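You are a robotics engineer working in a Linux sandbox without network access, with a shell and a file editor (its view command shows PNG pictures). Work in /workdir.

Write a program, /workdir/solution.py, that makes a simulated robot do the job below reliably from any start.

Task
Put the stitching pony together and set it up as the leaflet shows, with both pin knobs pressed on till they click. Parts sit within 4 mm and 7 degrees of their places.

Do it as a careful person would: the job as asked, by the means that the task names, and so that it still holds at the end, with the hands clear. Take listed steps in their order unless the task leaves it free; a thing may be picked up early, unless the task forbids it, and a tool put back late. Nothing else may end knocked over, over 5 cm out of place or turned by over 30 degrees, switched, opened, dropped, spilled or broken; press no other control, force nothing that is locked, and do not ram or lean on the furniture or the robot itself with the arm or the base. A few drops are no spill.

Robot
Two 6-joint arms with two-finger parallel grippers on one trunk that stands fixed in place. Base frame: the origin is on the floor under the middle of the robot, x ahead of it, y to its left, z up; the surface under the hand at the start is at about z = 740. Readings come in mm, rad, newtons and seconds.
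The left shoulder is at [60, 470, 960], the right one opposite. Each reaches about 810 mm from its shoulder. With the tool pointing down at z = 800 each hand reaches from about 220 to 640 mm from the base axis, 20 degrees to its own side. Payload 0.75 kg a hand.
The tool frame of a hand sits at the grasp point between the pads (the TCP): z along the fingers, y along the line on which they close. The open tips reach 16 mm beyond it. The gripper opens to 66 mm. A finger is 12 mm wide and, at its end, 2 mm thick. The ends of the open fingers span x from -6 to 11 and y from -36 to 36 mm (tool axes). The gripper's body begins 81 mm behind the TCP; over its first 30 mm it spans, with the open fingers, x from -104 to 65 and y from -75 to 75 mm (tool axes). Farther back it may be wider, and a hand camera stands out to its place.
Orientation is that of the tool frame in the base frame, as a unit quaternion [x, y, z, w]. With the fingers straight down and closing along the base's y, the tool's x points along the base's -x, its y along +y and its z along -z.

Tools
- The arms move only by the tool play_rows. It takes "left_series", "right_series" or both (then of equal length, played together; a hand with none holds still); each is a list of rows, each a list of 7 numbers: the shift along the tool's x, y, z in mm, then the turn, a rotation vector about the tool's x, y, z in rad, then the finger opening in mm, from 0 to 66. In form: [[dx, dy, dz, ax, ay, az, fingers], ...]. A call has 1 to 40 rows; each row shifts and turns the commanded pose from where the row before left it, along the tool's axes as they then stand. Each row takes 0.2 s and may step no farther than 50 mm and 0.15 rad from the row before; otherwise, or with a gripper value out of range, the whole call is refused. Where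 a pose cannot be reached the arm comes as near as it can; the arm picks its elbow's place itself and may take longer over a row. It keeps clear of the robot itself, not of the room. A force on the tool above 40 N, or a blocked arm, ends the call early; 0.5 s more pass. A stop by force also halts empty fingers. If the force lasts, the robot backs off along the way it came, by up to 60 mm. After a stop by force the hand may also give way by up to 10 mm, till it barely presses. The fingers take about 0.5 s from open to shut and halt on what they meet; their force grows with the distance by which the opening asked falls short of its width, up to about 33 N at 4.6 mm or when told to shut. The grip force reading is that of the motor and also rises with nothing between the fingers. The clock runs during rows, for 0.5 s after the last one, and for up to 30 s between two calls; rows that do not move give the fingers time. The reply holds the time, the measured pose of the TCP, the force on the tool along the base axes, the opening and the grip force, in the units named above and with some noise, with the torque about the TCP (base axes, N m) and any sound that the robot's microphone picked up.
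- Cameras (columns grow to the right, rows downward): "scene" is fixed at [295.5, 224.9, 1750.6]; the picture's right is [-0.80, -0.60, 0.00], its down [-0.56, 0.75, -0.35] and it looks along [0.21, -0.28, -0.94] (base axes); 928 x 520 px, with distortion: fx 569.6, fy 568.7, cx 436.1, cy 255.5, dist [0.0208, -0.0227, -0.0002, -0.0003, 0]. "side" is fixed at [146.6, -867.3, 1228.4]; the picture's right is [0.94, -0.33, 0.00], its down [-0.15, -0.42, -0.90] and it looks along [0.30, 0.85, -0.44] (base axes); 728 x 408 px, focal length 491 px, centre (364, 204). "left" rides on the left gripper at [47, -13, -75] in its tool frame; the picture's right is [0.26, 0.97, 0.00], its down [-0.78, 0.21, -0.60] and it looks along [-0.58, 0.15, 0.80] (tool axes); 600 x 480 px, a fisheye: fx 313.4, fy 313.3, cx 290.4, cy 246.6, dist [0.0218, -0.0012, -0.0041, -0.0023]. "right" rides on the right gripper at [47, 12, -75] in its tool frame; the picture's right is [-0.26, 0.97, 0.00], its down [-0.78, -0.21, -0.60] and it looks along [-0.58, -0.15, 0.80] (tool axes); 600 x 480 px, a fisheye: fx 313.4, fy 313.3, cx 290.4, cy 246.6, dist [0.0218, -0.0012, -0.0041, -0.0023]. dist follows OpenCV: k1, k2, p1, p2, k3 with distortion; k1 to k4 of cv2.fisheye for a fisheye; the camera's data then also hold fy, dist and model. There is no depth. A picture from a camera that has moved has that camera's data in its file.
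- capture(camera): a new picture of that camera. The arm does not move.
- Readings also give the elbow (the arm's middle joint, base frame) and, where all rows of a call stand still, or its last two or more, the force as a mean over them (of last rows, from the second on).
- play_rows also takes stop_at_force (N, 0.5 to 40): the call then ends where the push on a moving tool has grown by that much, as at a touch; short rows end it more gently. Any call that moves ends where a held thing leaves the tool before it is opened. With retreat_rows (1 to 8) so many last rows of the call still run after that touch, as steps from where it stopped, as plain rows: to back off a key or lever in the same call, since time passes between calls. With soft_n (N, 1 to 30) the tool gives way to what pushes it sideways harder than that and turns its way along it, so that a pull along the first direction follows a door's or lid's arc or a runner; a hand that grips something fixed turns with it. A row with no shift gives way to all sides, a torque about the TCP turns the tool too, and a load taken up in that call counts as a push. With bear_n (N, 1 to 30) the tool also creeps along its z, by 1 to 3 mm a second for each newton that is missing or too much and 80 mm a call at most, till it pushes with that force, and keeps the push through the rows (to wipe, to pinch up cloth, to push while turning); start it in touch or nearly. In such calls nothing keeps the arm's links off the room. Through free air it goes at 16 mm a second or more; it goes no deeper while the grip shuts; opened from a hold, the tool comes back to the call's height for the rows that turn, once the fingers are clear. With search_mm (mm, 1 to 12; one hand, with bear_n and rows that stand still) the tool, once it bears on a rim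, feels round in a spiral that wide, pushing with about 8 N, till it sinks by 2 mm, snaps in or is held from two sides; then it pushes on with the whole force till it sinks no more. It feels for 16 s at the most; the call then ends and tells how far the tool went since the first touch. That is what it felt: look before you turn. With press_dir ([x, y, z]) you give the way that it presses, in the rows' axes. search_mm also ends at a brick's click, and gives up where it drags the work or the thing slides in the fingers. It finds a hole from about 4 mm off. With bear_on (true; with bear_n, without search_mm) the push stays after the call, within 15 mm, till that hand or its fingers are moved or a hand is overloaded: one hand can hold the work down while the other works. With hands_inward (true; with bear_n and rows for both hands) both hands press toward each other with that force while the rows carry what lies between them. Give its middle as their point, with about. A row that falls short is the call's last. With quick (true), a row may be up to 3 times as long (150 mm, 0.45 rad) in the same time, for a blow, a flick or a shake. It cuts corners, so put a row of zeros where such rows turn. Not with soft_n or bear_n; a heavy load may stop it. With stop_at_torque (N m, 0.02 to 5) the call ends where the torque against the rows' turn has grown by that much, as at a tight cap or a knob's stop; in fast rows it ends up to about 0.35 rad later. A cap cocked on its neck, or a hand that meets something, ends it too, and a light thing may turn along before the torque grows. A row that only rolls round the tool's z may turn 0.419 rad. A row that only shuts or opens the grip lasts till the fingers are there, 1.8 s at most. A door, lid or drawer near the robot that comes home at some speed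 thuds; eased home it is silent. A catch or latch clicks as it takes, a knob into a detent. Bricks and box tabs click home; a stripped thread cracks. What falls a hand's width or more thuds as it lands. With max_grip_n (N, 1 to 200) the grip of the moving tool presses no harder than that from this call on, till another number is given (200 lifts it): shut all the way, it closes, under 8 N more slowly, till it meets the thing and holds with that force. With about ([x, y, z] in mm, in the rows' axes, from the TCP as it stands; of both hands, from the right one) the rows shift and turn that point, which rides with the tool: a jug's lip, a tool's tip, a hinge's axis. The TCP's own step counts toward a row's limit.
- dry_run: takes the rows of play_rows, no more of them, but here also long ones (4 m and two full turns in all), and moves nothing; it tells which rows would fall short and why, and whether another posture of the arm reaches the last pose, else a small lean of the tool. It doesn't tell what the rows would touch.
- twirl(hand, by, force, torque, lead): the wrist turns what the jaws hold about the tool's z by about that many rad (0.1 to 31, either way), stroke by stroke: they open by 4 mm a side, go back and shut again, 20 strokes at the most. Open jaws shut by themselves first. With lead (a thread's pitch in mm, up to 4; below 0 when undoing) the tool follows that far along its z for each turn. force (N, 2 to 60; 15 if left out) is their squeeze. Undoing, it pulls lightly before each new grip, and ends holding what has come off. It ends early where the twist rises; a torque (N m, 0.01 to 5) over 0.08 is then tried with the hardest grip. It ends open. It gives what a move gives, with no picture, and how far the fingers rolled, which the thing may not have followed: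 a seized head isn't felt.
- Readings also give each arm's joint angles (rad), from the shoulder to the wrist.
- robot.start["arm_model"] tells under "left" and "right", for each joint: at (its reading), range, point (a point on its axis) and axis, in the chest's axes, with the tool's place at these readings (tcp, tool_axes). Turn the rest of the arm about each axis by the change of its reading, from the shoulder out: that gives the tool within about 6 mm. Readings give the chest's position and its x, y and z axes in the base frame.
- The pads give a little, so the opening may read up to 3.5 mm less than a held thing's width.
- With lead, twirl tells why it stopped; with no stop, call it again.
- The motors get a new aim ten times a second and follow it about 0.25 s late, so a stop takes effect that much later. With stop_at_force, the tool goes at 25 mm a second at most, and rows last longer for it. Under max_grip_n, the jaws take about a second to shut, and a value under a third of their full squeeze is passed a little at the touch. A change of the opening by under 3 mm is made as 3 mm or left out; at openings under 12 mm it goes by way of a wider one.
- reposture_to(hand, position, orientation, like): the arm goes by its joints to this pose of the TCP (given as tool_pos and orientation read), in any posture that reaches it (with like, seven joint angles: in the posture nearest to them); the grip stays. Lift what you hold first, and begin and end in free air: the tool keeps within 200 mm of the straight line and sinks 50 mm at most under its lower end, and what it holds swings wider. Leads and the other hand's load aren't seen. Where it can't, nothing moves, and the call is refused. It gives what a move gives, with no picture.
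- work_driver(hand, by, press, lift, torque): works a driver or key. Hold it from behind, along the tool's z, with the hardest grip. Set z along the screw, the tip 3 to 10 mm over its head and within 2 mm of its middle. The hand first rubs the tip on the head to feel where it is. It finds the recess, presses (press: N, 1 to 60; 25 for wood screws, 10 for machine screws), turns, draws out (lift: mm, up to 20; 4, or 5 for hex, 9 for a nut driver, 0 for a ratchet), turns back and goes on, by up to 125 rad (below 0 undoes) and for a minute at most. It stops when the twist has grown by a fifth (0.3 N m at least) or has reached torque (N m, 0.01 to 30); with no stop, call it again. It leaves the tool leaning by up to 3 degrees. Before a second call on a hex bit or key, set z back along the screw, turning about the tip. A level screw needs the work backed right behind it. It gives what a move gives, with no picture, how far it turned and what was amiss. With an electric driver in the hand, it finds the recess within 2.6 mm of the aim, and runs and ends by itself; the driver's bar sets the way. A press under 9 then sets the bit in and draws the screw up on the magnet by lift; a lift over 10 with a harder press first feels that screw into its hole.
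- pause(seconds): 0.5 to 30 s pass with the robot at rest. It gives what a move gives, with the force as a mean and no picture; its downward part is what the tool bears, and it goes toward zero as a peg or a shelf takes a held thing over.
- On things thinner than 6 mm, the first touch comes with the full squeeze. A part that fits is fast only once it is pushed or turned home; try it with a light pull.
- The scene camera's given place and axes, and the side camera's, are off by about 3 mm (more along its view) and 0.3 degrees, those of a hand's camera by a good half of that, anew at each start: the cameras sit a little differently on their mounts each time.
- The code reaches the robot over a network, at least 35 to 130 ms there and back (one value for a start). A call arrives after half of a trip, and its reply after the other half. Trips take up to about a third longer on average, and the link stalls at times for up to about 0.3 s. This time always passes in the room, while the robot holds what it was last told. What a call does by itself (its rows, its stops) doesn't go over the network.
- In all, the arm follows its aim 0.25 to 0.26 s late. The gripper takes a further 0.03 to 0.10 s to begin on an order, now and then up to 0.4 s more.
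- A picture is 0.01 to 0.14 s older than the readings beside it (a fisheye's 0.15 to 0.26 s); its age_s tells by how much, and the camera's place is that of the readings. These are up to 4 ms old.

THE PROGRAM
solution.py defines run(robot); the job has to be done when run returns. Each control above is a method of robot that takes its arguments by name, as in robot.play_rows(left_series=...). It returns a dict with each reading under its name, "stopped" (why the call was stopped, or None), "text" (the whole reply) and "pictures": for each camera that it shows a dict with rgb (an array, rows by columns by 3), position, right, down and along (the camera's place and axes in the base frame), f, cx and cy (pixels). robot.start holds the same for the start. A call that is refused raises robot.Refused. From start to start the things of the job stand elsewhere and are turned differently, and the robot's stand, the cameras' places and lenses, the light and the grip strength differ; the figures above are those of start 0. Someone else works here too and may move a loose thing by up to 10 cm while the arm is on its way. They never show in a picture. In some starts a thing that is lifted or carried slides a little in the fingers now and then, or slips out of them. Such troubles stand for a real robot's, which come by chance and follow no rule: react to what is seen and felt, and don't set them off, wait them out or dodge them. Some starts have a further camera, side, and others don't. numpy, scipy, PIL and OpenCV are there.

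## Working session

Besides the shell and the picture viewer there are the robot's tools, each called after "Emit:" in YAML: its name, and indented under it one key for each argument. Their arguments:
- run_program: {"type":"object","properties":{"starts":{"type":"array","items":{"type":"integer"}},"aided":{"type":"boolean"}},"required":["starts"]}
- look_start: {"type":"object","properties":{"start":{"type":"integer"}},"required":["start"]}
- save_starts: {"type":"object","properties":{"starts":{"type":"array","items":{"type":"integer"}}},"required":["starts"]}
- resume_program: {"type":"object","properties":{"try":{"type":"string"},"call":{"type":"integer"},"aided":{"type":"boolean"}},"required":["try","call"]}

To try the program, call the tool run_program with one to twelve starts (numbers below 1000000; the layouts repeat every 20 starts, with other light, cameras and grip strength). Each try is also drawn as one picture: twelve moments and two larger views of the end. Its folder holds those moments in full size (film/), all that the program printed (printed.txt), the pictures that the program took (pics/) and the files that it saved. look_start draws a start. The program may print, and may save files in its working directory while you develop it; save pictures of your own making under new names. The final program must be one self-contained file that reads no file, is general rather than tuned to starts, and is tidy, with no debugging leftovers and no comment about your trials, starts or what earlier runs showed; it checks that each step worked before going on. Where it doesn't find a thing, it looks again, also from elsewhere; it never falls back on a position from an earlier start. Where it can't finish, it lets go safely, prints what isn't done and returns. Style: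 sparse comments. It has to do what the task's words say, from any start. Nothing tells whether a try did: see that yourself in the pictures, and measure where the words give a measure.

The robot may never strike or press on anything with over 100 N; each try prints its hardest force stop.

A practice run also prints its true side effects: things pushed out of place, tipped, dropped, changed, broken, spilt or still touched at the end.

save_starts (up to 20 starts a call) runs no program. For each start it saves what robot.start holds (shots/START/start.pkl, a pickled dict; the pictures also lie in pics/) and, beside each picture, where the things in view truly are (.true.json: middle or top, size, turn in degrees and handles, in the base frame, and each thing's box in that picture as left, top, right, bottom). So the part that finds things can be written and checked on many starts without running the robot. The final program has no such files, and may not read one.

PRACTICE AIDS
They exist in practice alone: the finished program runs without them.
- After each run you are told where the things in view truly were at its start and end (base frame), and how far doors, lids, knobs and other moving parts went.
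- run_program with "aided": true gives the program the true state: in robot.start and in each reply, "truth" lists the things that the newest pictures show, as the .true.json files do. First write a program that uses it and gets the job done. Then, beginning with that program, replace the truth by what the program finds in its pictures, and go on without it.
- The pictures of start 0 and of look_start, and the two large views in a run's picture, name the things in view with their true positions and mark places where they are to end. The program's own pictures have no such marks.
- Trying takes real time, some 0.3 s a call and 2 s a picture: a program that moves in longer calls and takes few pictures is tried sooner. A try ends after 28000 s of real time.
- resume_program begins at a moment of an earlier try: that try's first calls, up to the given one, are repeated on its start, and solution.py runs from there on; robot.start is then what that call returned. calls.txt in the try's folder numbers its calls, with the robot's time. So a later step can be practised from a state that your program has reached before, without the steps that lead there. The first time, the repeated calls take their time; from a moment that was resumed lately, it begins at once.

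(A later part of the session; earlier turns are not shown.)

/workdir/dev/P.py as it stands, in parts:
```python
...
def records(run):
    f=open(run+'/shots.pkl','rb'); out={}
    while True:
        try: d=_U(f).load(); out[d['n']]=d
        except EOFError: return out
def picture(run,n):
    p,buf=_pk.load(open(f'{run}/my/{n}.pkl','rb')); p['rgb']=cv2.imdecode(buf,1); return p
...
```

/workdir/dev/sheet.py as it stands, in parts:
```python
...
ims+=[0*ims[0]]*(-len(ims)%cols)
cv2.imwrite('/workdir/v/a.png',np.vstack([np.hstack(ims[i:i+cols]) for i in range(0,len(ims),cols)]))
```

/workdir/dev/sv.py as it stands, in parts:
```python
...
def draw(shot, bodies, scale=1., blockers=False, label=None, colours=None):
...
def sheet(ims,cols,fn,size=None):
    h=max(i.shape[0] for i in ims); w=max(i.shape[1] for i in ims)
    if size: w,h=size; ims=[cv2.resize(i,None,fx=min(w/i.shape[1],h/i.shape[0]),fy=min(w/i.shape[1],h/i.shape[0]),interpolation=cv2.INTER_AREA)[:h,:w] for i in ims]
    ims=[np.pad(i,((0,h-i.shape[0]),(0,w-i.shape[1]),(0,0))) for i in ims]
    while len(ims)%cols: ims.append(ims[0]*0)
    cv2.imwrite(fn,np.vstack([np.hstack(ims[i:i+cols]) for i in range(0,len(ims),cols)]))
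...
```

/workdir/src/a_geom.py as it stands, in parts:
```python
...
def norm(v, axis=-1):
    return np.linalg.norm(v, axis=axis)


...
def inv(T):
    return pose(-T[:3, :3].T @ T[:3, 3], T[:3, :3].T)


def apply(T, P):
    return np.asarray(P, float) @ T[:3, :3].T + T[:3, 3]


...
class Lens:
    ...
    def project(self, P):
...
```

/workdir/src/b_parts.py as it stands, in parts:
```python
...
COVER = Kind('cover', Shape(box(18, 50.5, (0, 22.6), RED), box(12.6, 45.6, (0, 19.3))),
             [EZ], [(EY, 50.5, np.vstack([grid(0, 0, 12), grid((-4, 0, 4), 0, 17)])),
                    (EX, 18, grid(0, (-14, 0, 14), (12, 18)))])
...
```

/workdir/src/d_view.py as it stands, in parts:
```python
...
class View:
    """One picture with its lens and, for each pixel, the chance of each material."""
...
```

```bash
cd /workdir; cat src/f_world.py; sed -n 420,462p runs/043_start100/log.txt | grep -v -E "way |travel|TEXT None|settle" | cut -c1-170
```

```text
# ---------------------------------------------------------------- the estimate of the whole scene

class Frame:
    """A pose relative to a parent frame; its error is six entries of the world's covariance."""

    def __init__(self, world, T, parent=None, shift=0., turn=0.):
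        self.world, self.T, self.parent = world, T, parent
        self.slot = slice(6 * len(world.frames), 6 * len(world.frames) + 6)
        world.frames.append(self)
        world.cov = np.pad(world.cov, (0, 6))
        self.forget(spread_of(pose(), shift, turn))

    @property
    def pose(self):
        return self.T if self.parent is None else self.parent.pose @ self.T

    def own_jacobian(self):
        return np.eye(6)

    def step(self, d):
        self.T = stepped(self.T, d)

    def jacobian(self, relative_to=None):
        J = np.zeros((6, len(self.world.cov))) if self.parent is None else adjoint(inv(self.T)) @ self.parent.jacobian()
        J[:, self.slot] = self.own_jacobian()
        if relative_to is not None:
            J -= adjoint(inv(self.pose) @ relative_to.pose) @ relative_to.jacobian()
        return J

    def doubt(self, relative_to=None):
        J = self.jacobian(relative_to)
        return J @ self.world.cov @ J.T + 1e-10 * np.eye(6)

    def forget(self, cov):
        self.world.cov[self.slot], self.world.cov[:, self.slot] = 0, 0
        self.world.cov[self.slot, self.slot] = cov

    def loosen(self, cov):
        self.world.cov[self.slot, self.slot] += cov

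    def attach(self, parent, S=np.eye(4)):
        """Changes its parent, and moves its own axes by S, without moving it."""
        A = np.eye(len(self.world.cov))
        A[self.slot] = adjoint(inv(S)) @ self.jacobian(parent)
        self.T, self.parent = (self.pose if parent is None else inv(parent.pose) @ self.pose) @ S, parent
        self.world.cov = A @ self.world.cov @ A.T


class Joints(Frame):
    """The tool as the joints give it; its error lies in the joints' zeros."""

    def __init__(self, world, shoulder):
        self.q, self.zeros = np.zeros(6), np.zeros(6)
        super().__init__(world, pose(), shoulder)

    def own_jacobian(self):
        return tool_jacobian(self.q + self.zeros)

    def step(self, d):
        self.zeros = self.zeros + d
        self.T = links(self.q + self.zeros)[2]


class Limb:
    """Where one arm and its camera truly are."""

    def __init__(self, world, hand, shoulder):
        self.hand, self.width, self.origin = hand, OPEN, shoulder
        self.shoulder = Frame(world, pose(shoulder))
        self.joints = Joints(world, self.shoulder)
        self.tool = Frame(world, pose(), self.joints)
        self.camera = Frame(world, camera_mount(hand), self.tool, (1.2, 1.2, 2.4), .14)
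        self.forget()

    def forget(self):
        self.shoulder.T = pose(self.origin)
        self.shoulder.forget(spread_of(pose(), (4, 4, 1.5), (.4, .4, .05)))
        self.joints.forget(np.diag((np.array([1, .8, .8, 2.5, 2, 2.5]) * DEG) ** 2))

    def read(self, q, width):
        moved = np.abs(q - self.joints.q).max()
        self.joints.q, self.width = q, width
        self.joints.step(np.zeros(6))
        if moved > .12:
            self.tool.T = pose()
            self.tool.forget(spread_of(pose(), .3, .08))
            self.joints.loosen(np.eye(6) * (.004 * DEG) ** 2)
        else:
            self.tool.loosen(spread_of(pose(), .03 + 1.5 * moved, .01 + .4 * moved))

    def posture(self, T):
        """The joint readings at which the tool truly stands at T."""
        return posture(inv(self.shoulder.T) @ T) - self.joints.zeros

    def tool_at(self, q):
        return self.shoulder.T @ links(q + self.joints.zeros)[2]

    def gazes(self, target, eyes, rolls):
        """Tool poses, by eye and roll, that show the target in the clear upper middle of the hand's picture."""
        mount = self.camera.T
        gaze = turn_onto(mount[:3, :3] @ unit([0, -.3, 1]), EZ)
        way = unit(target - np.atleast_2d(eyes))
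        facing = spin(2, np.arctan2(way[:, 1], way[:, 0])) @ spin(1, np.arccos(way[:, 2]))
        R = facing[:, None] @ spin(2, rolls) @ gaze
        return poses(np.atleast_2d(eyes)[:, None] - R @ mount[:3, 3], R)

    def solids(self, own_camera=False, q=None):
        tool = self.tool.pose if q is None else self.tool_at(q)
        fingers = [(FINGER_SHADOWS[side], tool @ pose((0, side * self.width / 2, 0))) for side in (1, -1)]
        upper, fore, _ = links((self.joints.q if q is None else q) + self.joints.zeros)
        rest = [(PALM, tool), (FORE_LINK, self.shoulder.T @ fore), (UPPER_LINK, self.shoulder.T @ upper)]
        return fingers if own_camera else fingers + rest


class Thing(Frame):
    def __init__(self, world, kind):
        super().__init__(world, pose())
        self.kind, self.shape, self.found, self.seat = kind, kind.shape, False, None
        self.merit, self.upset, self.doubted, self.searches, self.shunned = 0., False, False, 0, []
        self.nudged = 0

    @property
    def middle(self):
        return apply(self.pose, self.shape.middle)

    def put(self, T, parent=None, shift=4., turn=5.):
        """Sets it down at T, relative to the parent; flat on the table, it can only slide and spin."""
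        self.T, self.parent, self.found = T, parent, True
        rest = resting(self.kind, T) if parent is None else None
        if rest is None:
            self.forget(spread_of(T, shift, turn, self.shape.middle))
        else:
            self.T = rest
            self.forget(spread_of(rest, (shift, shift, .3), (.2, .2, turn), self.shape.middle))

    def unseat(self):
        if self.seat:
            self.seat.thing, self.seat.settled, self.seat.clicked, self.seat = None, None, self.kind is not KNOB, None
        self.attach(None)

    def lose(self):
        if not (self.seat and self.seat.locked):
            self.unseat()
            self.found, self.upset, self.searches, self.shunned = False, True, 0, []

    def mishaps(self):
        """Ever wider doubts, for what may have befallen it since it was last seen."""
        T, middle = self.T, self.shape.middle
        if any(self.parent is limb.tool for limb in self.world.limbs.values()):
            return [spread_of(T, (d, .1, d), (.2 + d / 5, 3 * d, .2 + d / 5), apply(inv(T), PAD)) for d in (.4, 3, 8)]
        if self.seat:
            sizes = (.2,) if self.seat.locked else (.2, 4, 14)
            return [spread_of(T, d / 6 + d * np.abs(self.seat.out), d / 3, middle) for d in sizes]
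        free = float(resting(self.kind, self.pose) is None)
        return [spread_of(T, np.array([1, 1, free]) * d, np.array([free, free, 1]) * d * 60 / self.shape.radius, middle)
                for d in (0, 3, 10)]


def resting(kind, T, height=3., tilt=3.5):
    """The pose flat on the table that is next to T, if there is one."""
    middle = kind.shape.middle
    ups = np.array([S[:3, :3] @ U[2, :3] for U in kind.rests for S in kind.alike])
    up = ups[(ups @ T[2, :3]).argmax()]
    if kind.turned and abs(up[2]) < .99:
        up = np.r_[unit(T[2, :2]) * norm(up[:2]), up[2]]
    R = turn_onto(T[:3, :3] @ up, EZ) @ T[:3, :3]
    flat = pose(apply(T, middle) - R @ middle, R)
    lift = TABLE - apply(flat, kind.shape.hull)[:, 2].min() + (kind.shape.lo[2] if up[2] > .99 else 0)
    return shifted(flat, EZ * lift) if abs(lift) < height and up @ T[2, :3] > np.cos(tilt * DEG) else None


class Shot(View):
    """A picture together with the state of the robot when it was taken."""

    def __init__(self, world, name, picture):
        super().__init__(name, picture, world.greys.get(name))
        world.greys.setdefault(name, self.grey)
        if name not in world.cameras:
            world.cameras[name] = Frame(world, self.nominal, None, (3.5, 3.5, 6), .4)
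        self.camera, self.world = world.cameras[name], world
        self.readings = {hand: (limb.joints.q, limb.width) for hand, limb in world.limbs.items()}
        self.refresh()

    def refresh(self):
        self.pose = self.camera.pose
        self.blockers = [solid for hand, limb in self.world.limbs.items() for solid in limb.solids(hand == self.name)]

    def backdrop(self):
        """Which pixels look past the table."""
        width, height = self.lens.size
        rays = self.lens.rays(grid(np.arange(1.5, height, 4), np.arange(1.5, width, 4), 0)[:, 1::-1]) @ self.pose[:3, :3].T
        spots = self.pose[:3, 3] + rays * (self.pose[2, 3] - TABLE) / np.maximum(-rays[:, 2:], 1e-3)
        off = np.uint8(self.world.inset(spots) < 0).reshape(len(np.arange(1.5, height, 4)), -1)
        return cv2.resize(off, (width, height), interpolation=cv2.INTER_NEAREST) > 0

    def bare(self, spots):
        """The chance that the bare table shows at these points; nan where they are out of view."""
        P = apply(inv(self.pose), spots)
        uv = self.lens.project(P)
        return np.where(self.lens.sees(uv) & (P[..., 2] > 10), self.chance(BENCH, uv) + self.chance(CREAM, uv), np.nan)


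class World:
    def __init__(self, shoulders):
        self.frames, self.cov, self.greys, self.things = [], np.zeros((0, 0)), {}, []
        self.edge = np.array([200., 0.])
        self.limbs = {hand: Limb(self, hand, shoulders[hand]) for hand in HANDS}
        self.cameras = {hand: limb.camera for hand, limb in self.limbs.items()}

    def add(self, kind):
        self.things.append(Thing(self, kind))
        return self.things[-1]

    def inset(self, P):
        """How far points lie within the part of the table that is in use."""
        x, y = P[..., 0], P[..., 1]
        return np.minimum(np.minimum(x - self.edge[0] - self.edge[1] * y, 1000 - x), 780 - np.abs(y))

    def bodies(self, without=()):
        return [(t.shape, t.pose) for t in self.things if t.found and t not in without]

    def correct(self, frame, reference, X, H, g=np.zeros(6)):
        """Takes in that the frame was measured at X from the reference, with information H and gradient g there."""
        taken = np.zeros(len(self.cov))
        for _ in range(3):
            J = frame.jacobian(reference)
            gain = self.cov @ J.T @ np.linalg.inv(np.eye(6) + H @ J @ self.cov @ J.T)
            now = frame.pose if reference is None else inv(reference.pose) @ frame.pose
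            change = gain @ (g + H @ (between(now, X) + J @ taken)) - taken
            taken += change
            for f in self.frames:
                f.step(change[f.slot])
            if np.abs(change).max() < .2:
                break
        self.cov -= gain @ H @ J @ self.cov
        self.cov = (self.cov + self.cov.T) / 2

    def recall(self, readings):
        for hand, (q, width) in readings.items():
            self.limbs[hand].read(q, width)

    def haze(self, shot, thing, cov):
        """How far (px) the thing may be from where it is expected in the shot; None if it is out of view."""
        X = inv(shot.pose) @ thing.pose
        P = thing.shape.face[:60]
        P = P[shot.lens.sees(shot.lens.project(apply(X, P)))]
        if len(P) < 6:
            return None
        rays = P[::6] - inv(X)[:3, 3]
        levers, sight = np.array([np.c_[np.eye(3), -skew(p)] for p in P[::6]]), unit(rays)[:, :, None]
        levers -= sight * (sight.transpose(0, 2, 1) @ levers)
        return np.sqrt(np.einsum('nij,jk,nik->n', levers, cov, levers).max()) * shot.lens.f[0] / norm(rays).mean()

    def match_colours(self, shot, thing, cov, haze):
        T, shape = thing.pose, thing.shape
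        evidence, stiffness = Evidence(shot, thing.kind, self.bodies([thing]), 1 + haze / 25), np.linalg.inv(cov)

        def score(Ts):
            D = inv(T) @ Ts
            d = np.c_[D[:, :3, 3], Rotation.from_matrix(D[:, :3, :3]).as_rotvec()]
            return evidence.score(Ts, 500) - shape.area / 1500 * ((d @ stiffness) * d).sum(1)
        trials = scatter(np.tile(T, (300, 1, 1)), cov, 1.2)
        return climb(score, trials[np.argsort(-score(trials))[:3]], lambda Ts, s: scatter(Ts, cov, .8 * s), 12)[0][0]

    def measure(self, shot, thing, extra=0.):
        """Fits one thing in a shot, about where it may be; None if too little of it can be seen."""
        shot.refresh()
        T, cov = thing.pose, thing.doubt(shot.camera) + extra
        haze, guess, reach = self.haze(shot, thing, cov), None, 2 * cov
        if haze is None:
            return None
        if haze > 9 and STEEL not in thing.kind.mats:
            guess, size = self.match_colours(shot, thing, cov, haze), thing.shape.radius
            rough = spread_of(guess, 2.5 + size / 30, 1 + 200 / size, thing.shape.middle)
            reach = np.linalg.inv(np.linalg.inv(rough) + np.linalg.inv(2 * cov))
        fit = Fit(thing.shape, T, cov, [shot], self.bodies([thing]), guess, reach)
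        if fit.points < 8:
            return None
        d = between(T, fit.T)
        fit.surprise = np.sqrt(d @ np.linalg.solve(cov, d))
        return fit

    def track(self, shot, thing, doubts=(0.,), enough=.55):
        """Follows a thing in a shot, with the first of the doubts that explains it well; gives the fit or None."""
        best = None
        for k, extra in enumerate(doubts):
            fit = self.measure(shot, thing, extra)
            if fit is None:
                break
            fit.extra = extra
            fit.good = fit.share > enough + .06 * k and fit.hits > 6 + k * thing.shape.radius / 3 and fit.surprise < 5.5
            if best is None or fit.good and fit.share > best.share + .1 * (best.surprise < 5.5):
                best = fit
            if best.good and best.share > .74:
                break
        if best and best.good:
            thing.loosen(best.extra)
            self.correct(thing, shot.camera, inv(shot.pose) @ best.T, best.H, best.g)
            shot.refresh()
        return best

    def try_reversed(self, shot, thing):
        """Turns a thing end for end if it fits a close picture better so."""
        flip, marks = thing.kind.about_middle(rx(np.pi)), []
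        for _ in range(2):
            fit = self.measure(shot, thing, thing.mishaps()[1])
            marks.append(fit.hits + fit.inner_hits - .4 * fit.points if fit else 0)
            thing.attach(thing.parent, flip)
        if marks[1] > marks[0] + 3:
            thing.attach(thing.parent, flip)
        note('  reversed?', thing.kind.name, marks)

    def presence(self, shot, thing):
        """How well a thing shows where it should, by its colour or, steel, by its edges; nan if it is mostly hidden."""
        if STEEL in thing.kind.mats:
            fit = self.measure(shot, thing) if shot.name in HANDS else None
            return fit.share if fit and fit.points > 40 else np.nan
        bodies, eye = [(thing.shape, thing.pose)] + self.bodies([thing]), shot.pose[:3, 3]
        P = apply(thing.pose, thing.shape.face[:120] - 1.5 * thing.shape.face_normal[:120])
        uv = shot.lens.project(apply(inv(shot.pose), P))
        _, who, mat = cast(bodies + shot.blockers, eye, unit(P - eye))
        own = (who == 0) & (mat != CREAM) & shot.lens.sees(uv)
        return shot.chance(mat[own], uv[own]).mean() if own.mean() > .33 else np.nan

    def fit_fingers(self, shot):
        """Finds how the camera sits on the hand from the open fingers in its picture."""
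        limb = self.limbs[shot.name]
        blades = Shape(*[Piece(FINGERS[s].pieces[0].verts + (0, s * limb.width / 2, 0), BLACK) for s in (1, -1)])
        blades.rank[blades.points[:, 2] < -28] = np.inf
        shot.refresh()
        shot.blockers = []
        fit = Fit(blades, limb.tool.pose, limb.tool.doubt(limb.camera), [shot], [])
        if fit.share > .4:
            self.correct(limb.tool, limb.camera, inv(shot.pose) @ fit.T, fit.H, fit.g)
        shot.refresh()
        return fit
352/111 PLAN cover (right right) 13.30 grasp [-6.4 0.0 1.4] [0.7 0.0 0.7] 50.50 0
356/112     look right base (True 0.00 0.71 80 0.42) [-0.0 -0.0 0.0 0.0 0.0 -0.0]
356/112     look right cover (True 0.00 0.78 122 0.37) [-0.5 0.4 0.0 -0.0 0.0 -0.0]
358/113     look right base (False 0.00 0.55 34 1.28) [0.0 0.0 0.0 0.0 0.0 0.0]
358/113     look right cover (True 0.00 0.81 142 1.24) [0.1 -0.3 0.0 -0.0 0.0 0.0]
361/114     look right cover (True 0.00 0.78 164 0.73) [-0.0 0.0 -0.0 -0.0 0.0 -0.1]
368/115     look right cover (True 0.00 0.82 166 1.01) [0.0 -0.0 -0.0 -0.0 0.1 -0.0]
369/115   gripped 50.00 50.50
370/116     look right cover (True 0.61 0.87 135 0.43) [-0.0 -0.1 -0.2 -0.1 0.7 -0.1]
371/116   draw 1.31
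372/116   draw 1.33
374/117     look right cover (True 0.61 0.86 134 0.12) [0.0 -0.0 -0.0 -0.0 -0.1 0.0]
374/117   lifted 50.00 [-0.0 -0.1 -0.2 -0.1 0.5 0.2]
374/117 == advance cpu 73.11 t 566.10
374/117   deliver cover relay [456.9 -304.3 749.0] [-1.0 0.0 0.0]
377/118     look right base (True 0.00 0.95 236 0.83) [-0.0 0.0 0.0 0.0 -0.0 -0.0]
377/118     look right cover (True 0.61 0.85 134 0.43) [-0.2 -0.0 -0.0 -0.0 0.5 0.0]
379/119     look right base (True 0.00 0.96 186 0.54) [-0.0 -0.0 -0.0 -0.0 0.0 -0.0]
379/119     look right cover (True 0.61 0.83 134 0.16) [-0.1 -0.0 -0.0 -0.0 0.1 0.1]
381/119   feed 1.96 [-0.4 0.5 0.4] [-2.0 -2.2 3.4]
382/119   feed -1.04 [1.8 1.1 1.8] [-3.5 -0.5 5.1]
383/119   feed -4.04 [3.3 1.6 4.8] [-4.9 -2.6 11.4]
383/119   down [-0.6 0.9 3.4 0.1 -0.9 0.3]
388/120     look right cover (True 0.00 0.81 142 0.69) [-0.1 -0.0 0.5 -0.1 0.0 0.0]
388/120 == advance cpu 73.78 t 588.30
390/122 PLAN cover (right) 5.11 grasp [-14.8 0.0 23.0] [1.0 0.0 -0.3] 50.50 0
```

```bash
cd /workdir/dev; python3 - <<'EOF'
from sv import *
run='/workdir/runs/043_start100'; R=records(run); ims=[]
for n in (112,113,114,115,117,120,123,124,125,126,127,129):
    d=R.get(n)
    if not d: continue
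    v=View('x',picture(run,n)); v.pose,v.blockers=d['pose'],d['blockers']
    Ts=[T for s,T in d['bodies'] if s is COVER.shape]
    T=max(Ts,key=lambda T:-T[1,3]) if n<129 else max(Ts,key=lambda T:T[2,3])
    P=apply(inv(v.pose)@T,COVER.shape.middle); c=v.lens.project(P); k=200/(50*v.lens.f[0]/norm(P))
    im=draw(v,[(COVER.shape,T)],k)
    M=np.float32([[1,0,200-c[0]*k],[0,1,200-c[1]*k]]); im=cv2.warpAffine(im,M,(400,400)); im=np.uint8(255*(im/255.)**.65)
    cv2.putText(im,'%d z=%s'%(n,np.round(T[:3,2],1)),(5,20),0,.6,(0,255,255),2); ims.append(im)
sheet(ims,4,'/workdir/v/a.png')
EOF
cat ../src/e_fit.py
```

```text
# ---------------------------------------------------------------- fitting shapes to pictures

RNG = np.random.default_rng(1)


def spread_of(T, shift, turn, centre=np.zeros(3), axes=np.eye(3)):
    """Covariance, in T's own axes, of shifts and of turns about a point of it, both given along outer axes."""
    A = adjoint(pose(centre, T[:3, :3].T @ axes))
    return A @ np.diag(np.r_[np.broadcast_to(shift, 3), np.broadcast_to(turn, 3) * DEG] ** 2 + 1e-12) @ A.T


def silhouette(view, camera, shape, T, mask, value):
    for piece in shape.pieces:
        if piece.mat is not None:
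            ends = piece.verts[np.array(piece.edges)[:, :2]]
            P = (ends[:, 0] + np.linspace(0, 1, 7)[:, None, None] * (ends[:, 1] - ends[:, 0])).reshape(-1, 3)
            P = apply(inv(camera) @ T, P)
            P = P[P[:, 2] > .25 * norm(P)]
            if len(P) > 2:
                cv2.fillConvexPoly(mask, cv2.convexHull(np.int32(np.rint(view.lens.project(P)))), value)


class Evidence:
    """How well each pixel of a shot speaks for a kind, leaving out what other bodies account for."""

    # Weights against and for, over: bare table, backdrop, print, a body of another colour, one of the same colour.
    SAY = np.float32([[1, .3, .5, .25, .3], [1, .05, .3, 1, 0]])

    def __init__(self, shot, kind, others, blur=.8):
        self.shot, self.kind = shot, kind
        width, height = shot.lens.size
        taken = np.zeros((height, width), np.uint8)
        alike = [STEEL, CREAM, BLACK] if STEEL in kind.mats else kind.mats
        bodies = [(shape, T, 2 if shape is LEAFLET.shape and STEEL not in alike else 3 + int(np.isin(shape.mats, alike).any()))
                  for shape, T in others + shot.blockers]
        for shape, T, value in sorted(bodies, key=lambda b: b[2]):
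            silhouette(shot, shot.pose, shape, T, taken, value)
        taken = np.maximum(cv2.dilate(taken, np.ones((3, 3), np.uint8)), shot.backdrop())
        self.maps = np.zeros((len(kind.mats), height, width), np.float32)
        for i, mat in enumerate(kind.mats):
            E = 2 * shot.chance(mat) - 1
            E *= self.SAY[(E > 0) * 1, taken]
            self.maps[i] = cv2.GaussianBlur(E * shot.lens.field, (0, 0), blur)

    def at(self, P, layer=0):
        uv = np.rint(self.shot.lens.project(P)).astype(np.int32)
        width, height = self.shot.lens.size
        return self.maps[layer, np.clip(uv[..., 1], 0, height - 1), np.clip(uv[..., 0], 0, width - 1)]

    def votes(self, spots):
        P = apply(inv(self.shot.pose), spots).astype(np.float32)
        return self.at(P, np.arange(len(self.maps))[:, None]).max(0)

    def _sample(self, Ts, count):
        """Evidence at points of the surface, and of a grown copy of it, each with the area that it shows."""
        shape = self.kind.shape
        X = (inv(self.shot.pose) @ Ts).astype(np.float32)
        turn, shift = X[:, :3, :3].transpose(0, 2, 1), X[:, None, :3, 3]
        face, normal = shape.face[:count], shape.face_normal[:count]
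        layer = np.searchsorted(self.kind.mats, shape.face_mat[:count])
        grown = 1 + max(9, shape.radius / 4) / (shape.hi - shape.lo)
        P = np.float32(face) @ turn + shift
        area = np.maximum(-(P * (np.float32(normal) @ turn)).sum(-1) / norm(P), 0) * np.float32(shape.area / count)
        rim = np.float32(shape.middle + (face - shape.middle) * grown) @ turn + shift
        return self.at(P, layer), area, self.at(rim, layer), area * np.float32(grown.prod() * norm(normal / grown))

    def score(self, Ts, count=150):
        """For many poses: the area (mm^2) that agrees in colour, less that of a rim around it."""
        inner, area, outer, grown = self._sample(Ts, count)
        return 1.6 * (inner * area).sum(1) - 1.35 * (outer * grown).sum(1) * area.sum(1) / grown.sum(1)

    def fill(self, T):
        inner, area, outer, grown = self._sample(T[None], 400)
        return np.array([(inner * area).sum(), (np.abs(inner) * area).sum(),
                         (outer * grown).sum() - (inner * area).sum(), grown.sum() - area.sum()])

    def worth(self, T):
        pixel = norm(apply(T, self.kind.shape.middle) - self.shot.pose[:3, 3]) / self.shot.lens.f[0]
        return self.fill(T)[0] / pixel ** .7


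def scatter(Ts, cov, scale):
    values, vectors = np.linalg.eigh(cov)
    d = (RNG.normal(size=(len(Ts), 6)) * np.sqrt(np.maximum(values, 0))) @ vectors.T * scale
    return Ts @ poses(d[:, :3], Rotation.from_rotvec(d[:, 3:]).as_matrix())


def shake(Ts, middle, shift, turn, scale):
    """Random shifts and turns about the middle, along the room's axes."""
    R = Rotation.from_rotvec(RNG.normal(size=(len(Ts), 3)) * turn * scale).as_matrix() @ Ts[:, :3, :3]
    centre = Ts[:, :3, :3] @ middle + Ts[:, :3, 3] + RNG.normal(size=(len(Ts), 3)) * shift * scale
    return poses(centre - R @ middle, R)


def climb(score, Ts, vary, rounds=10, brood=16):
    """Improves each pose by random trials of shrinking size; returns them best first."""
    Ts, best = Ts.copy(), score(Ts)
    for k in range(rounds):
        trials = vary(np.repeat(Ts, brood, 0), .12 ** (k / rounds) * RNG.uniform(.2, 1, (len(Ts) * brood, 1)))
        marks = score(trials).reshape(len(Ts), brood)
        better = marks.max(1) > best
        Ts[better] = trials.reshape(len(Ts), brood, 4, 4)[np.arange(len(Ts)), marks.argmax(1)][better]
        best = np.maximum(best, marks.max(1))
    order = np.argsort(-best)
    return Ts[order], best[order]


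class Fit:
    """A shape drawn onto the edges in some shots, from a first guess, under a prior about T."""

    def __init__(self, shape, T, cov, shots, others, guess=None, reach=None):
        self.T = T if guess is None else guess
        stiffness = np.linalg.inv(cov)
        search = cov if reach is None else reach
        for _ in range(3):
            bodies = others + [(shape, self.T)]
            self.outlines = [(s, Outline(s, s.pose, bodies, len(others), 3.5, s.blockers)) for s in shots]
            moved = self._agree(stiffness, between(T, self.T), search)
            if moved < 2:
                break
            search = search * .3
        for spread in (1.5, 1.1, .95):
            H, g = self._measure(spread)
            step = np.linalg.solve(H + stiffness, g - stiffness @ between(T, self.T))
            self.T, self.H, self.g = stepped(self.T, step), H, g - H @ step
        self.share = self.hits / max(self.points, 1)

    def _lines(self):
        for shot, outline in self.outlines:
            if len(outline.index) >= 4:
                X = inv(shot.pose) @ self.T
                uv, normal, G = outline.project(shot.lens, X)
                G = G @ X[:3, :3]
                yield shot, outline, uv, normal, np.c_[G, np.cross(outline.points, G)]

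    def _agree(self, stiffness, strayed, search):
        """From many starts at once, slides the outline to where most of it lies on edges; gives the move (px)."""
        lines = list(self._lines())
        if not lines:
            return 0.
        J = np.vstack([line[-1] for line in lines])
        haze = min(np.percentile(((J @ search) * J).sum(1), 80) ** .5, 14)
        if haze < .8:
            return 0.
        marks, starts = [], int(20 + 10 * haze)
        for shot, outline, uv, normal, _ in lines:
            s, _, strength, drop = shot.profiles(uv, normal, outline.mat, 3 * haze + 5, 1.)
            marks.append(np.minimum(strength / .25, 1) * (strength > .08) * (.1 + drop) * (outline.crease >= 40)[:, None])
        marks, rows = np.vstack(marks).astype(np.float32), np.arange(len(J))
        squares, trust = (J[:, :, None] * J[:, None]).reshape(-1, 36), min(1, 60 / len(J))
        d = RNG.multivariate_normal(np.zeros(6), search, starts, check_valid='ignore') * np.linspace(0, 1.6, starts)[:, None]
        for width in np.repeat(np.geomspace(max(haze / 2.5, 1), .9, 4), 2):
            bell = np.exp(-.5 * ((s[:, None] - s) / width) ** 2).astype(np.float32)
            mass, moment = marks @ bell, (marks * s.astype(np.float32)) @ bell
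            at = np.clip(np.rint(d @ J.T - s[0]).astype(int), 0, len(s) - 1)
            weight = np.minimum(mass[rows, at], 1)
            target = moment[rows, at] / (mass[rows, at] + 1e-9)
            gain = 3 * trust / width ** 2
            d = np.linalg.solve(gain * (weight @ squares).reshape(-1, 6, 6) + stiffness,
                                (gain * (weight * target) @ J - stiffness @ strayed)[:, :, None])[..., 0]
        best = d[np.argmax(trust * weight.sum(1) - .4 * (((d + strayed) @ stiffness) * (d + strayed)).sum(1))]
        self.T = stepped(self.T, best)
        return np.percentile(np.abs(J @ best), 90)

    def _measure(self, spread):
        H, g = np.zeros((6, 6)), np.zeros(6)
        self.points = self.hits = self.inner_hits = 0
        for shot, outline, uv, normal, J in self._lines():
            play = np.maximum(.5 * norm(J[:, :3]), 1)
            offset, strength = shot.find_edges(uv, normal, outline.mat, spread * play)
            rim, good = outline.crease >= 90, (strength > .08) & (outline.crease >= 40)
            weight = good * (np.minimum(strength / .3, 1) / (1 + (offset / (.8 * spread * play)) ** 2) / play) ** 2 / .4
            near = good * np.minimum(strength / .2, outline.weight) * np.exp(-.5 * (offset / play) ** 2)
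            self.points, self.hits = self.points + outline.weight[rim].sum(), self.hits + near[rim].sum()
            self.inner_hits += near[~rim].sum()
            # Blur and shadow move all rims in or out alike, and no model is exact: both cap what one shot can tell.
            J = np.c_[J, rim]
            h, b = J.T @ (J * weight[:, None]), J.T @ (weight * offset)
            h[6, 6] += 1 / .35 ** 2
            h, b = h[:6, :6] - np.outer(h[:6, 6], h[6, :6]) / h[6, 6], b[:6] - h[:6, 6] * b[6] / h[6, 6]
            X, centre = inv(shot.pose) @ self.T, outline.points.mean(0)
            P = apply(X, outline.points)
            pixel, size = norm(P).mean() / shot.lens.f[0], norm(outline.points - centre).mean() + 1
            across = np.hypot(.12, .25 * pixel)
            floor = spread_of(X, [across, across, 2.5 * across], np.hypot(.05, across / size / DEG), centre,
                              turn_onto(EZ, P.mean(0)))
            damp = np.linalg.inv(np.eye(6) + h @ floor)
            H, g = H + damp @ h, g + damp @ b
        return (H + H.T) / 2, g
```

View /workdir/v/a.png

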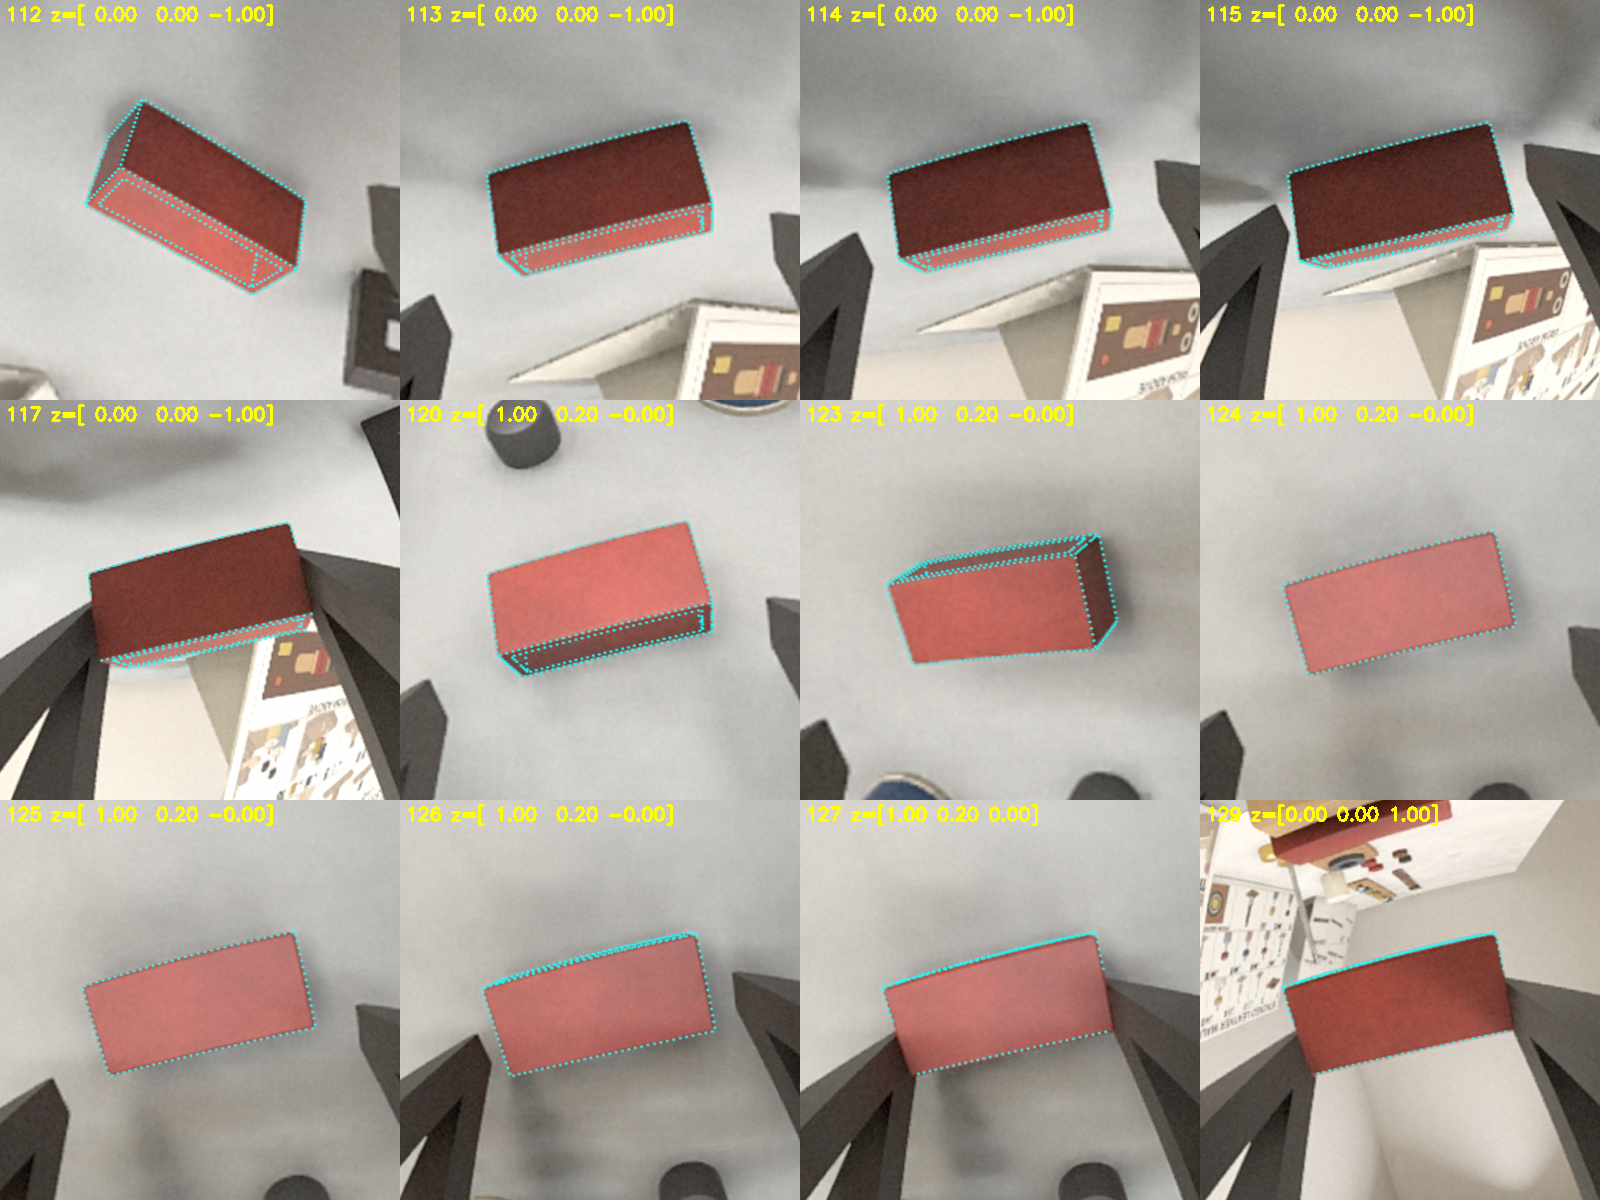

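```bash
cd /workdir/dev; cat sv.py; cat wrap.py; cat ../src/d_view.py | sed -n 60,151p
```

```text
from P import *
import pickle, glob, json, time
SH={'left':np.array([60.,470,960]),'right':np.array([60.,-470,960])}
def load(s): return pickle.load(open(glob.glob(f'/workdir/runs/01[01]_start{s}/log.pkl')[0],'rb'))
def truth(s): return json.load(open(f'/workdir/shots/{s % 20}/pics/000_scene.true.json'))['things']
def shots(s, W=None):
    W = W or Scene(SH); out=[]
    for name,pic,rd in load(s):
        for h,(q,w) in rd.items(): W.limbs[h].read(q,w)
        out.append(Shot(W,name,pic))
    return W,out
def draw(shot, bodies, scale=1., blockers=False, label=None, colours=None):
    im=cv2.resize(shot.rgb[:,:,::-1],None,fx=scale,fy=scale,interpolation=cv2.INTER_CUBIC)
    for k in range(len(bodies)):
        o=Outline(shot,shot.pose,bodies,k,3/scale,shot.blockers)
        if len(o.index):
            for u,v in (shot.lens.project(apply(inv(shot.pose)@bodies[k][1],o.points))+.5)*scale-.5: cv2.circle(im,(int(u*16),int(v*16)),11,colours[k] if colours else (255,255,0),-1,cv2.LINE_AA,4)
    if blockers:
        m=np.zeros(shot.rgb.shape[:2],np.uint8)
        for sh,T in shot.blockers: silhouette(shot,shot.pose,sh,T,m,1)
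        m=cv2.resize(m,im.shape[1::-1],interpolation=cv2.INTER_NEAREST); im[cv2.morphologyEx(m,cv2.MORPH_GRADIENT,np.ones((2,2),np.uint8))>0]=(0,255,255)
    if label is not None: cv2.putText(im,str(label),(5,20),0,.7,(0,255,255),2)
    return im
def sheet(ims,cols,fn,size=None):
    h=max(i.shape[0] for i in ims); w=max(i.shape[1] for i in ims)
    if size: w,h=size; ims=[cv2.resize(i,None,fx=min(w/i.shape[1],h/i.shape[0]),fy=min(w/i.shape[1],h/i.shape[0]),interpolation=cv2.INTER_AREA)[:h,:w] for i in ims]
    ims=[np.pad(i,((0,h-i.shape[0]),(0,w-i.shape[1]),(0,0))) for i in ims]
    while len(ims)%cols: ims.append(ims[0]*0)
    cv2.imwrite(fn,np.vstack([np.hstack(ims[i:i+cols]) for i in range(0,len(ims),cols)]))
KINDS={k.name:k for k in (BASE,RACK,TRAY,BAR,JAW,SPACER,COVER,BLUE_REEL,GOLD_REEL,NEEDLE_CASE,WAX,WEDGE,WASHER,KNOB,PIN,LEAFLET)}
def world(s):
    d=pickle.load(open(f'/workdir/dev/w{s}.pkl','rb')); W=Scene(SH); W.edge,W.clutter,W.unsafe=d['edge'],d['clutter'],d['unsafe']
    for k,(n,T) in enumerate(d['things']): (W.things[k] if k<19 else W.add(KINDS[n])).put(T)
    for h,(a,z,c) in d['limbs'].items(): l=W.limbs[h]; l.shoulder.T,l.joints.zeros,l.camera.T=a,z,c
    return W
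def plan_view(W,extra=(),k=.36,label=''):
    im=np.full((int(760*k),int(1400*k),3),200,np.uint8); px=lambda P: np.int32(np.c_[(720-P[:,1])*k,(960-P[:,0])*k])
    for P,c in ((W.unsafe,(170,170,170)),(W.clutter,(255,0,255))):
        for u,v in px(P): cv2.circle(im,(int(u),int(v)),1,c,-1)
    cols=[(20,50,110),(60,160,230),(0,0,230),(0,0,0),(120,120,120),(255,255,255),(230,0,0),(0,130,130),(0,90,255),(0,230,230),(0,160,0)]
    for sh,T in sorted(W.bodies()+list(extra),key=lambda b:apply(b[1],b[0].middle)[2]-1000*(b[0] is LEAFLET.shape)):
        for p in sh.pieces:
            if p.mat is not None: cv2.fillConvexPoly(im,cv2.convexHull(px(apply(T,p.verts))),cols[sh.mats[1] if len(sh.mats)==4 and sh.mats[0]==CREAM else p.mat])
    cv2.line(im,(0,int((960-W.edge[0])*k)),(2000,int((960-W.edge[0])*k)),(0,0,0)); cv2.putText(im,str(label),(5,20),0,.7,(0,0,200),2); return im
# ---- dev wrapper
import pickle as _pk, time as _time, json as _json, os as _os, traceback as _tb
np.set_printoptions(suppress=True, precision=2, linewidth=220, floatmode='fixed')
_S = dict(calls=0, pics=0, t=0.)
def _f(x):
    if isinstance(x, (float, np.floating)): return '%.2f' % x
    if isinstance(x, np.ndarray): return '[' + ' '.join('%.1f' % v for v in x.ravel()) + ']'
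    if isinstance(x, (tuple, list)): return '(' + ' '.join(map(_f, x)) + ')'
    return str(x).replace('\n', '|')
_KINDS = {k: v for k, v in globals().items() if isinstance(v, Kind)}
_FIX = {**_KINDS, **{k + '.shape': v.shape for k, v in _KINDS.items()}, 'PALM': PALM, 'UNK': UNKNOWN, 'UL': UPPER_LINK, 'FL': FORE_LINK, 'F1': FINGER_SHADOWS[1], 'F2': FINGER_SHADOWS[-1]}
_FIX.update({'class.' + k: v for k, v in list(globals().items()) if isinstance(v, type) and v.__module__ == Kind.__module__})
class _P(_pk.Pickler):
    ids = {id(v): k for k, v in _FIX.items()}
    def persistent_id(self, o): return 'robot' if isinstance(o, _Robot) else self.ids.get(id(o))
class _U(_pk.Unpickler):
    def persistent_load(self, k): return _S.get('robot') if k == 'robot' else _FIX[k]
def note(*a):
    if isinstance(a[0], np.ndarray): return
    if isinstance(a[0], Shot):
        s = a[0]; s.refresh()
        with open('shots.pkl', 'ab') as f: _P(f).dump(dict(n=s.number, call=_S['calls'], name=s.name, pose=s.pose, bodies=s.world.bodies(), blockers=s.blockers))
        return
    with open('log.txt', 'a') as f: f.write('%d/%d %s\n' % (_S['calls'], _S['pics'], ' '.join(map(_f, a))))
class _Robot:
    def __init__(self, r): self.r, self.start, self.Refused = r, r.start, r.Refused
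    def __getattr__(self, name):
        def call(**k):
            _S['calls'] += 1
            out = getattr(self.r, name)(**k)
            if name == 'capture':
                _S['pics'] += 1
                if 'heard' in (out.get('text') or ''): note('  TEXT capture', out['text'][-200:])
                if _S['pics'] == 1: note('  KEYS', list(out), out.get('text'))
                p = dict(out['pictures'][k['camera']]); ok, buf = cv2.imencode('.png', p.pop('rgb'), [cv2.IMWRITE_PNG_COMPRESSION, 1])
                _os.makedirs('my', exist_ok=True); _pk.dump((p, buf), open('my/%d.pkl' % _S['pics'], 'wb'))
            else:
                _S['t'] = out.get('t', _S['t'])
                odd = [l for l in out['text'].split('\n') if not l.startswith(('t:', 'left_', 'right_', 'chest', 'left joints', 'right joints', 'stopped'))]
                if odd or out['stopped']: note('  TEXT', out['stopped'], odd)
            return out
        return call
_shoot = Rig.shoot
def _shoot2(self, name):
    s = _shoot(self, name); s.number = _S['pics']; return s
Rig.shoot = _shoot2
_advance = Job.advance
def _advance2(self):
    if not any(a.held for a in self.arms.values()):
        with open('snap%d.pkl' % _S['calls'], 'wb') as f: _P(f).dump((self, {k: _S[k] for k in ('calls', 'pics')}))
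    note('== advance', 'cpu', _time.process_time(), 't', _S['t'])
    if _S['calls'] > _CFG.get('calls', 3000): return False
    if _CFG.get('seats') is not None and sum(t.seat is not None for t in self.scene.parts) >= _CFG['seats']: return False
    return _advance(self)
Job.advance = _advance2
_run = run
def run(robot):
    global _CFG, Job
    cv2.setNumThreads(1)
    _CFG = _json.load(open('/workdir/dev/cfg.json'))
    _S['robot'] = robot = _Robot(robot)
    if _CFG.get('resume'):
        job, st = _U(open(_CFG['resume'], 'rb')).load(); _S.update(st)
        [(a.__dict__.setdefault('pushing', None), a.__dict__.setdefault('told', a.opening)) for a in job.arms.values()]; [s.__dict__.update({k: v for k, v in n.__dict__.items() if k not in s.__dict__ or k in ('force', 'out', 'T', 'lean')}) for s, n in zip(job.seats, [x for st in leaflet_steps(None) for x in st])]
        job.take(robot.start); Job = lambda r: job
    import builtins; builtins.print = lambda *a: note('PRINT', *a)
    try: _run(robot)
    except Exception: note('CRASH', _tb.format_exc()[-1500:])
    note('== end', 'cpu', _time.process_time(), 't', _S['t'])

    def gleam(self):
        """The chance of steel, which shows as a grey streak: paler than the bench when it lies, duller when it stands."""
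        pale, wide = (self.image / np.float32(self.grey)).min(2), np.ones((15, 15), np.uint8)
        bright = np.clip(np.minimum(cv2.morphologyEx(pale, cv2.MORPH_TOPHAT, wide), pale - .95) / .12 - .5, 0, 1)
        dull = cv2.blur(cv2.morphologyEx(pale, cv2.MORPH_BLACKHAT, wide) * self.chance(BENCH) * (pale > .4), (3, 3))
        k = 5 if self.lens.fisheye else 3
        return np.maximum(cv2.dilate(bright, wide[:k, :k]), np.clip(dull / .14 - .4, 0, .85))

    def chance(self, mat, uv=None):
        if uv is None:
            return self.gleam() if mat == STEEL else COLOUR_TABLE[mat][self.bins]
        u = np.clip(np.rint(uv[..., 0]).astype(int), 0, self.lens.size[0] - 1)
        v = np.clip(np.rint(uv[..., 1]).astype(int), 0, self.lens.size[1] - 1)
        return COLOUR_TABLE[mat, self.bins[v, u]]

    def profiles(self, uv, normal, mat, reach, step):
        """Along each normal: the offsets (px), colours, strength of the edges, and how much of mat ends there."""
        s = np.arange(-np.ceil(reach), np.ceil(reach) + .1, step)
        line = (uv[:, None] + s[:, None] * normal[:, None]).astype(np.float32)
        side = (normal[:, None, ::-1] * [1, -1]).astype(np.float32)
        profile = sum(cv2.remap(self.image, line + k * side, None, cv2.INTER_LINEAR, borderMode=cv2.BORDER_REPLICATE)
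                      for k in np.float32([-1, 0, 1])) / 3
        n = int(1 / step)
        rise = np.zeros(profile.shape[:2], np.float32)
        rise[:, n:-n] = norm(profile[:, 2 * n:] - profile[:, :-2 * n])
        strength = rise / (.25 * self.grey.mean() + .75 * cv2.blur(profile.mean(2), (4 * n + 1, 1)))
        strength[:, 1:-1] *= (rise[:, 1:-1] >= rise[:, :-2]) & (rise[:, 1:-1] > rise[:, 2:])
        filled = cv2.blur(self.chance(np.maximum(mat, 0)[:, None], line), (3 * n | 1, 1))
        drop, k = np.zeros_like(filled), 3 * n // 2 + n
        drop[:, k:-k] = filled[:, :-2 * k] - filled[:, 2 * k:]
        return s, profile, np.minimum(strength, 1.), np.where(mat[:, None] < 0, np.float32(.6), np.clip(drop, 0, 1))

    def find_edges(self, uv, normal, mat, spread):
        """Offset (px) along each normal to the likeliest edge, and its strength; mat is what lies behind it or -1."""
        s, profile, strength, drop = self.profiles(uv, normal, mat, min(2.5 * spread.max() + 4, 14), .5)
        score = np.sqrt(strength) * (.25 + .75 * drop) * np.exp(-.5 * (s / spread[:, None]) ** 2)
        best, rows = np.clip(score.argmax(1), 1, len(s) - 2), np.arange(len(uv))
        near = np.clip(best[:, None] + np.arange(-4, 5), 0, len(s) - 1)
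        light = np.diff(profile[rows[:, None], near] ** GAMMA, axis=1)
        change = np.maximum((light * light[:, 3:5].sum(1)[:, None]).sum(2), 0) ** 2 + 1e-9
        offset = s[best] + .5 * (change @ np.arange(-3.5, 4)) / change.sum(1)
        found = (np.abs(offset) < 2.5 * spread + 1) & (drop[rows, best] > .15)
        return offset, strength[rows, best] * found


class Outline:
    """The edge points of one body that a camera can see."""

    def __init__(self, view, camera, bodies, k, spacing=3., blockers=()):
        shape, T = bodies[k]
        to_camera = inv(camera) @ T
        eye = inv(to_camera)[:3, 3]
        sight = shape.points - eye
        rng = norm(sight)
        sight /= rng[:, None]
        f1, f2 = (shape.n1 * sight).sum(1), (shape.n2 * sight).sum(1)
        across = np.cross(shape.tangent, sight)
        keep = np.where(shape.smooth, (f1 * f2 < 0) & ~shape.hollow,
                        (shape.outward * sight).sum(1) < (shape.sharpness + .1) * norm(across))
        keep &= shape.rank * spacing < shape.gap * norm(across) * view.lens.f[0] / rng
        i = np.flatnonzero(keep)
        P = apply(to_camera, shape.points[i])
        i = i[view.lens.sees(view.lens.project(P), 5) & (P[:, 2] > 10)]
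        self.index, self.mat, self.crease, self.weight = i, np.zeros(0, int), np.zeros(0), np.zeros(0)
        self.points = self.tangent = np.zeros((0, 3))
        if not len(i):
            return
        across = unit(across[i] * np.where((across[i] * shape.outward[i]).sum(1) < 0, -1, 1)[:, None])
        pixel = (rng[i] / view.lens.f[0])[:, None]
        spots = np.vstack([shape.points[i] + a * pixel * across for a in (0, -1.2, 2)])
        depth, who, mat = (a.reshape(3, -1) for a in cast(bodies, camera[:3, 3], unit(spots - eye) @ T[:3, :3].T))
        seen = (depth[0] > rng[i] - .8) & ~((who[1:] != k) & (depth[1:] < rng[i] - 3)).any(0) & (who[1] == k)
        if len(blockers):
            seen &= (cast(blockers, camera[:3, 3], sight[i] @ T[:3, :3].T)[0] > rng[i])
        pale = (mat[1] == CREAM) & (shape is not LEAFLET.shape)
        behind = np.where((mat[1] != mat[2]) & (mat[1] != STEEL) & ~pale, mat[1], -1)
        self.weight = np.where(pale & (mat[2] < 0) | (mat[1] == mat[2]), .4, 1)[seen]
        sharp = (who[2] != k) | (np.abs(np.minimum(depth[2], 1e4) - depth[1]) > 8 * pixel[:, 0]) | (mat[1] != mat[2])
        self.index, self.mat = i[seen], behind[seen]
        self.crease = np.where(sharp, 90, shape.crease[i])[seen]
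        self.points = shape.points[self.index]
        self.tangent = np.cross(sight[i], across)[seen]

    def project(self, lens, to_camera):
        """Pixels, outward normals, and how each pixel moves along its normal with the point in the camera frame."""
        P = apply(to_camera, self.points)
        uv = lens.project(P)
        J = np.stack([(lens.project(P + .05 * e) - uv) / .05 for e in np.eye(3)], -1)
        along = unit((J @ (self.tangent @ to_camera[:3, :3].T)[:, :, None])[..., 0])
        normal = along[:, ::-1] * [1, -1]
        return uv, normal, (normal[:, None] @ J)[:, 0]
```

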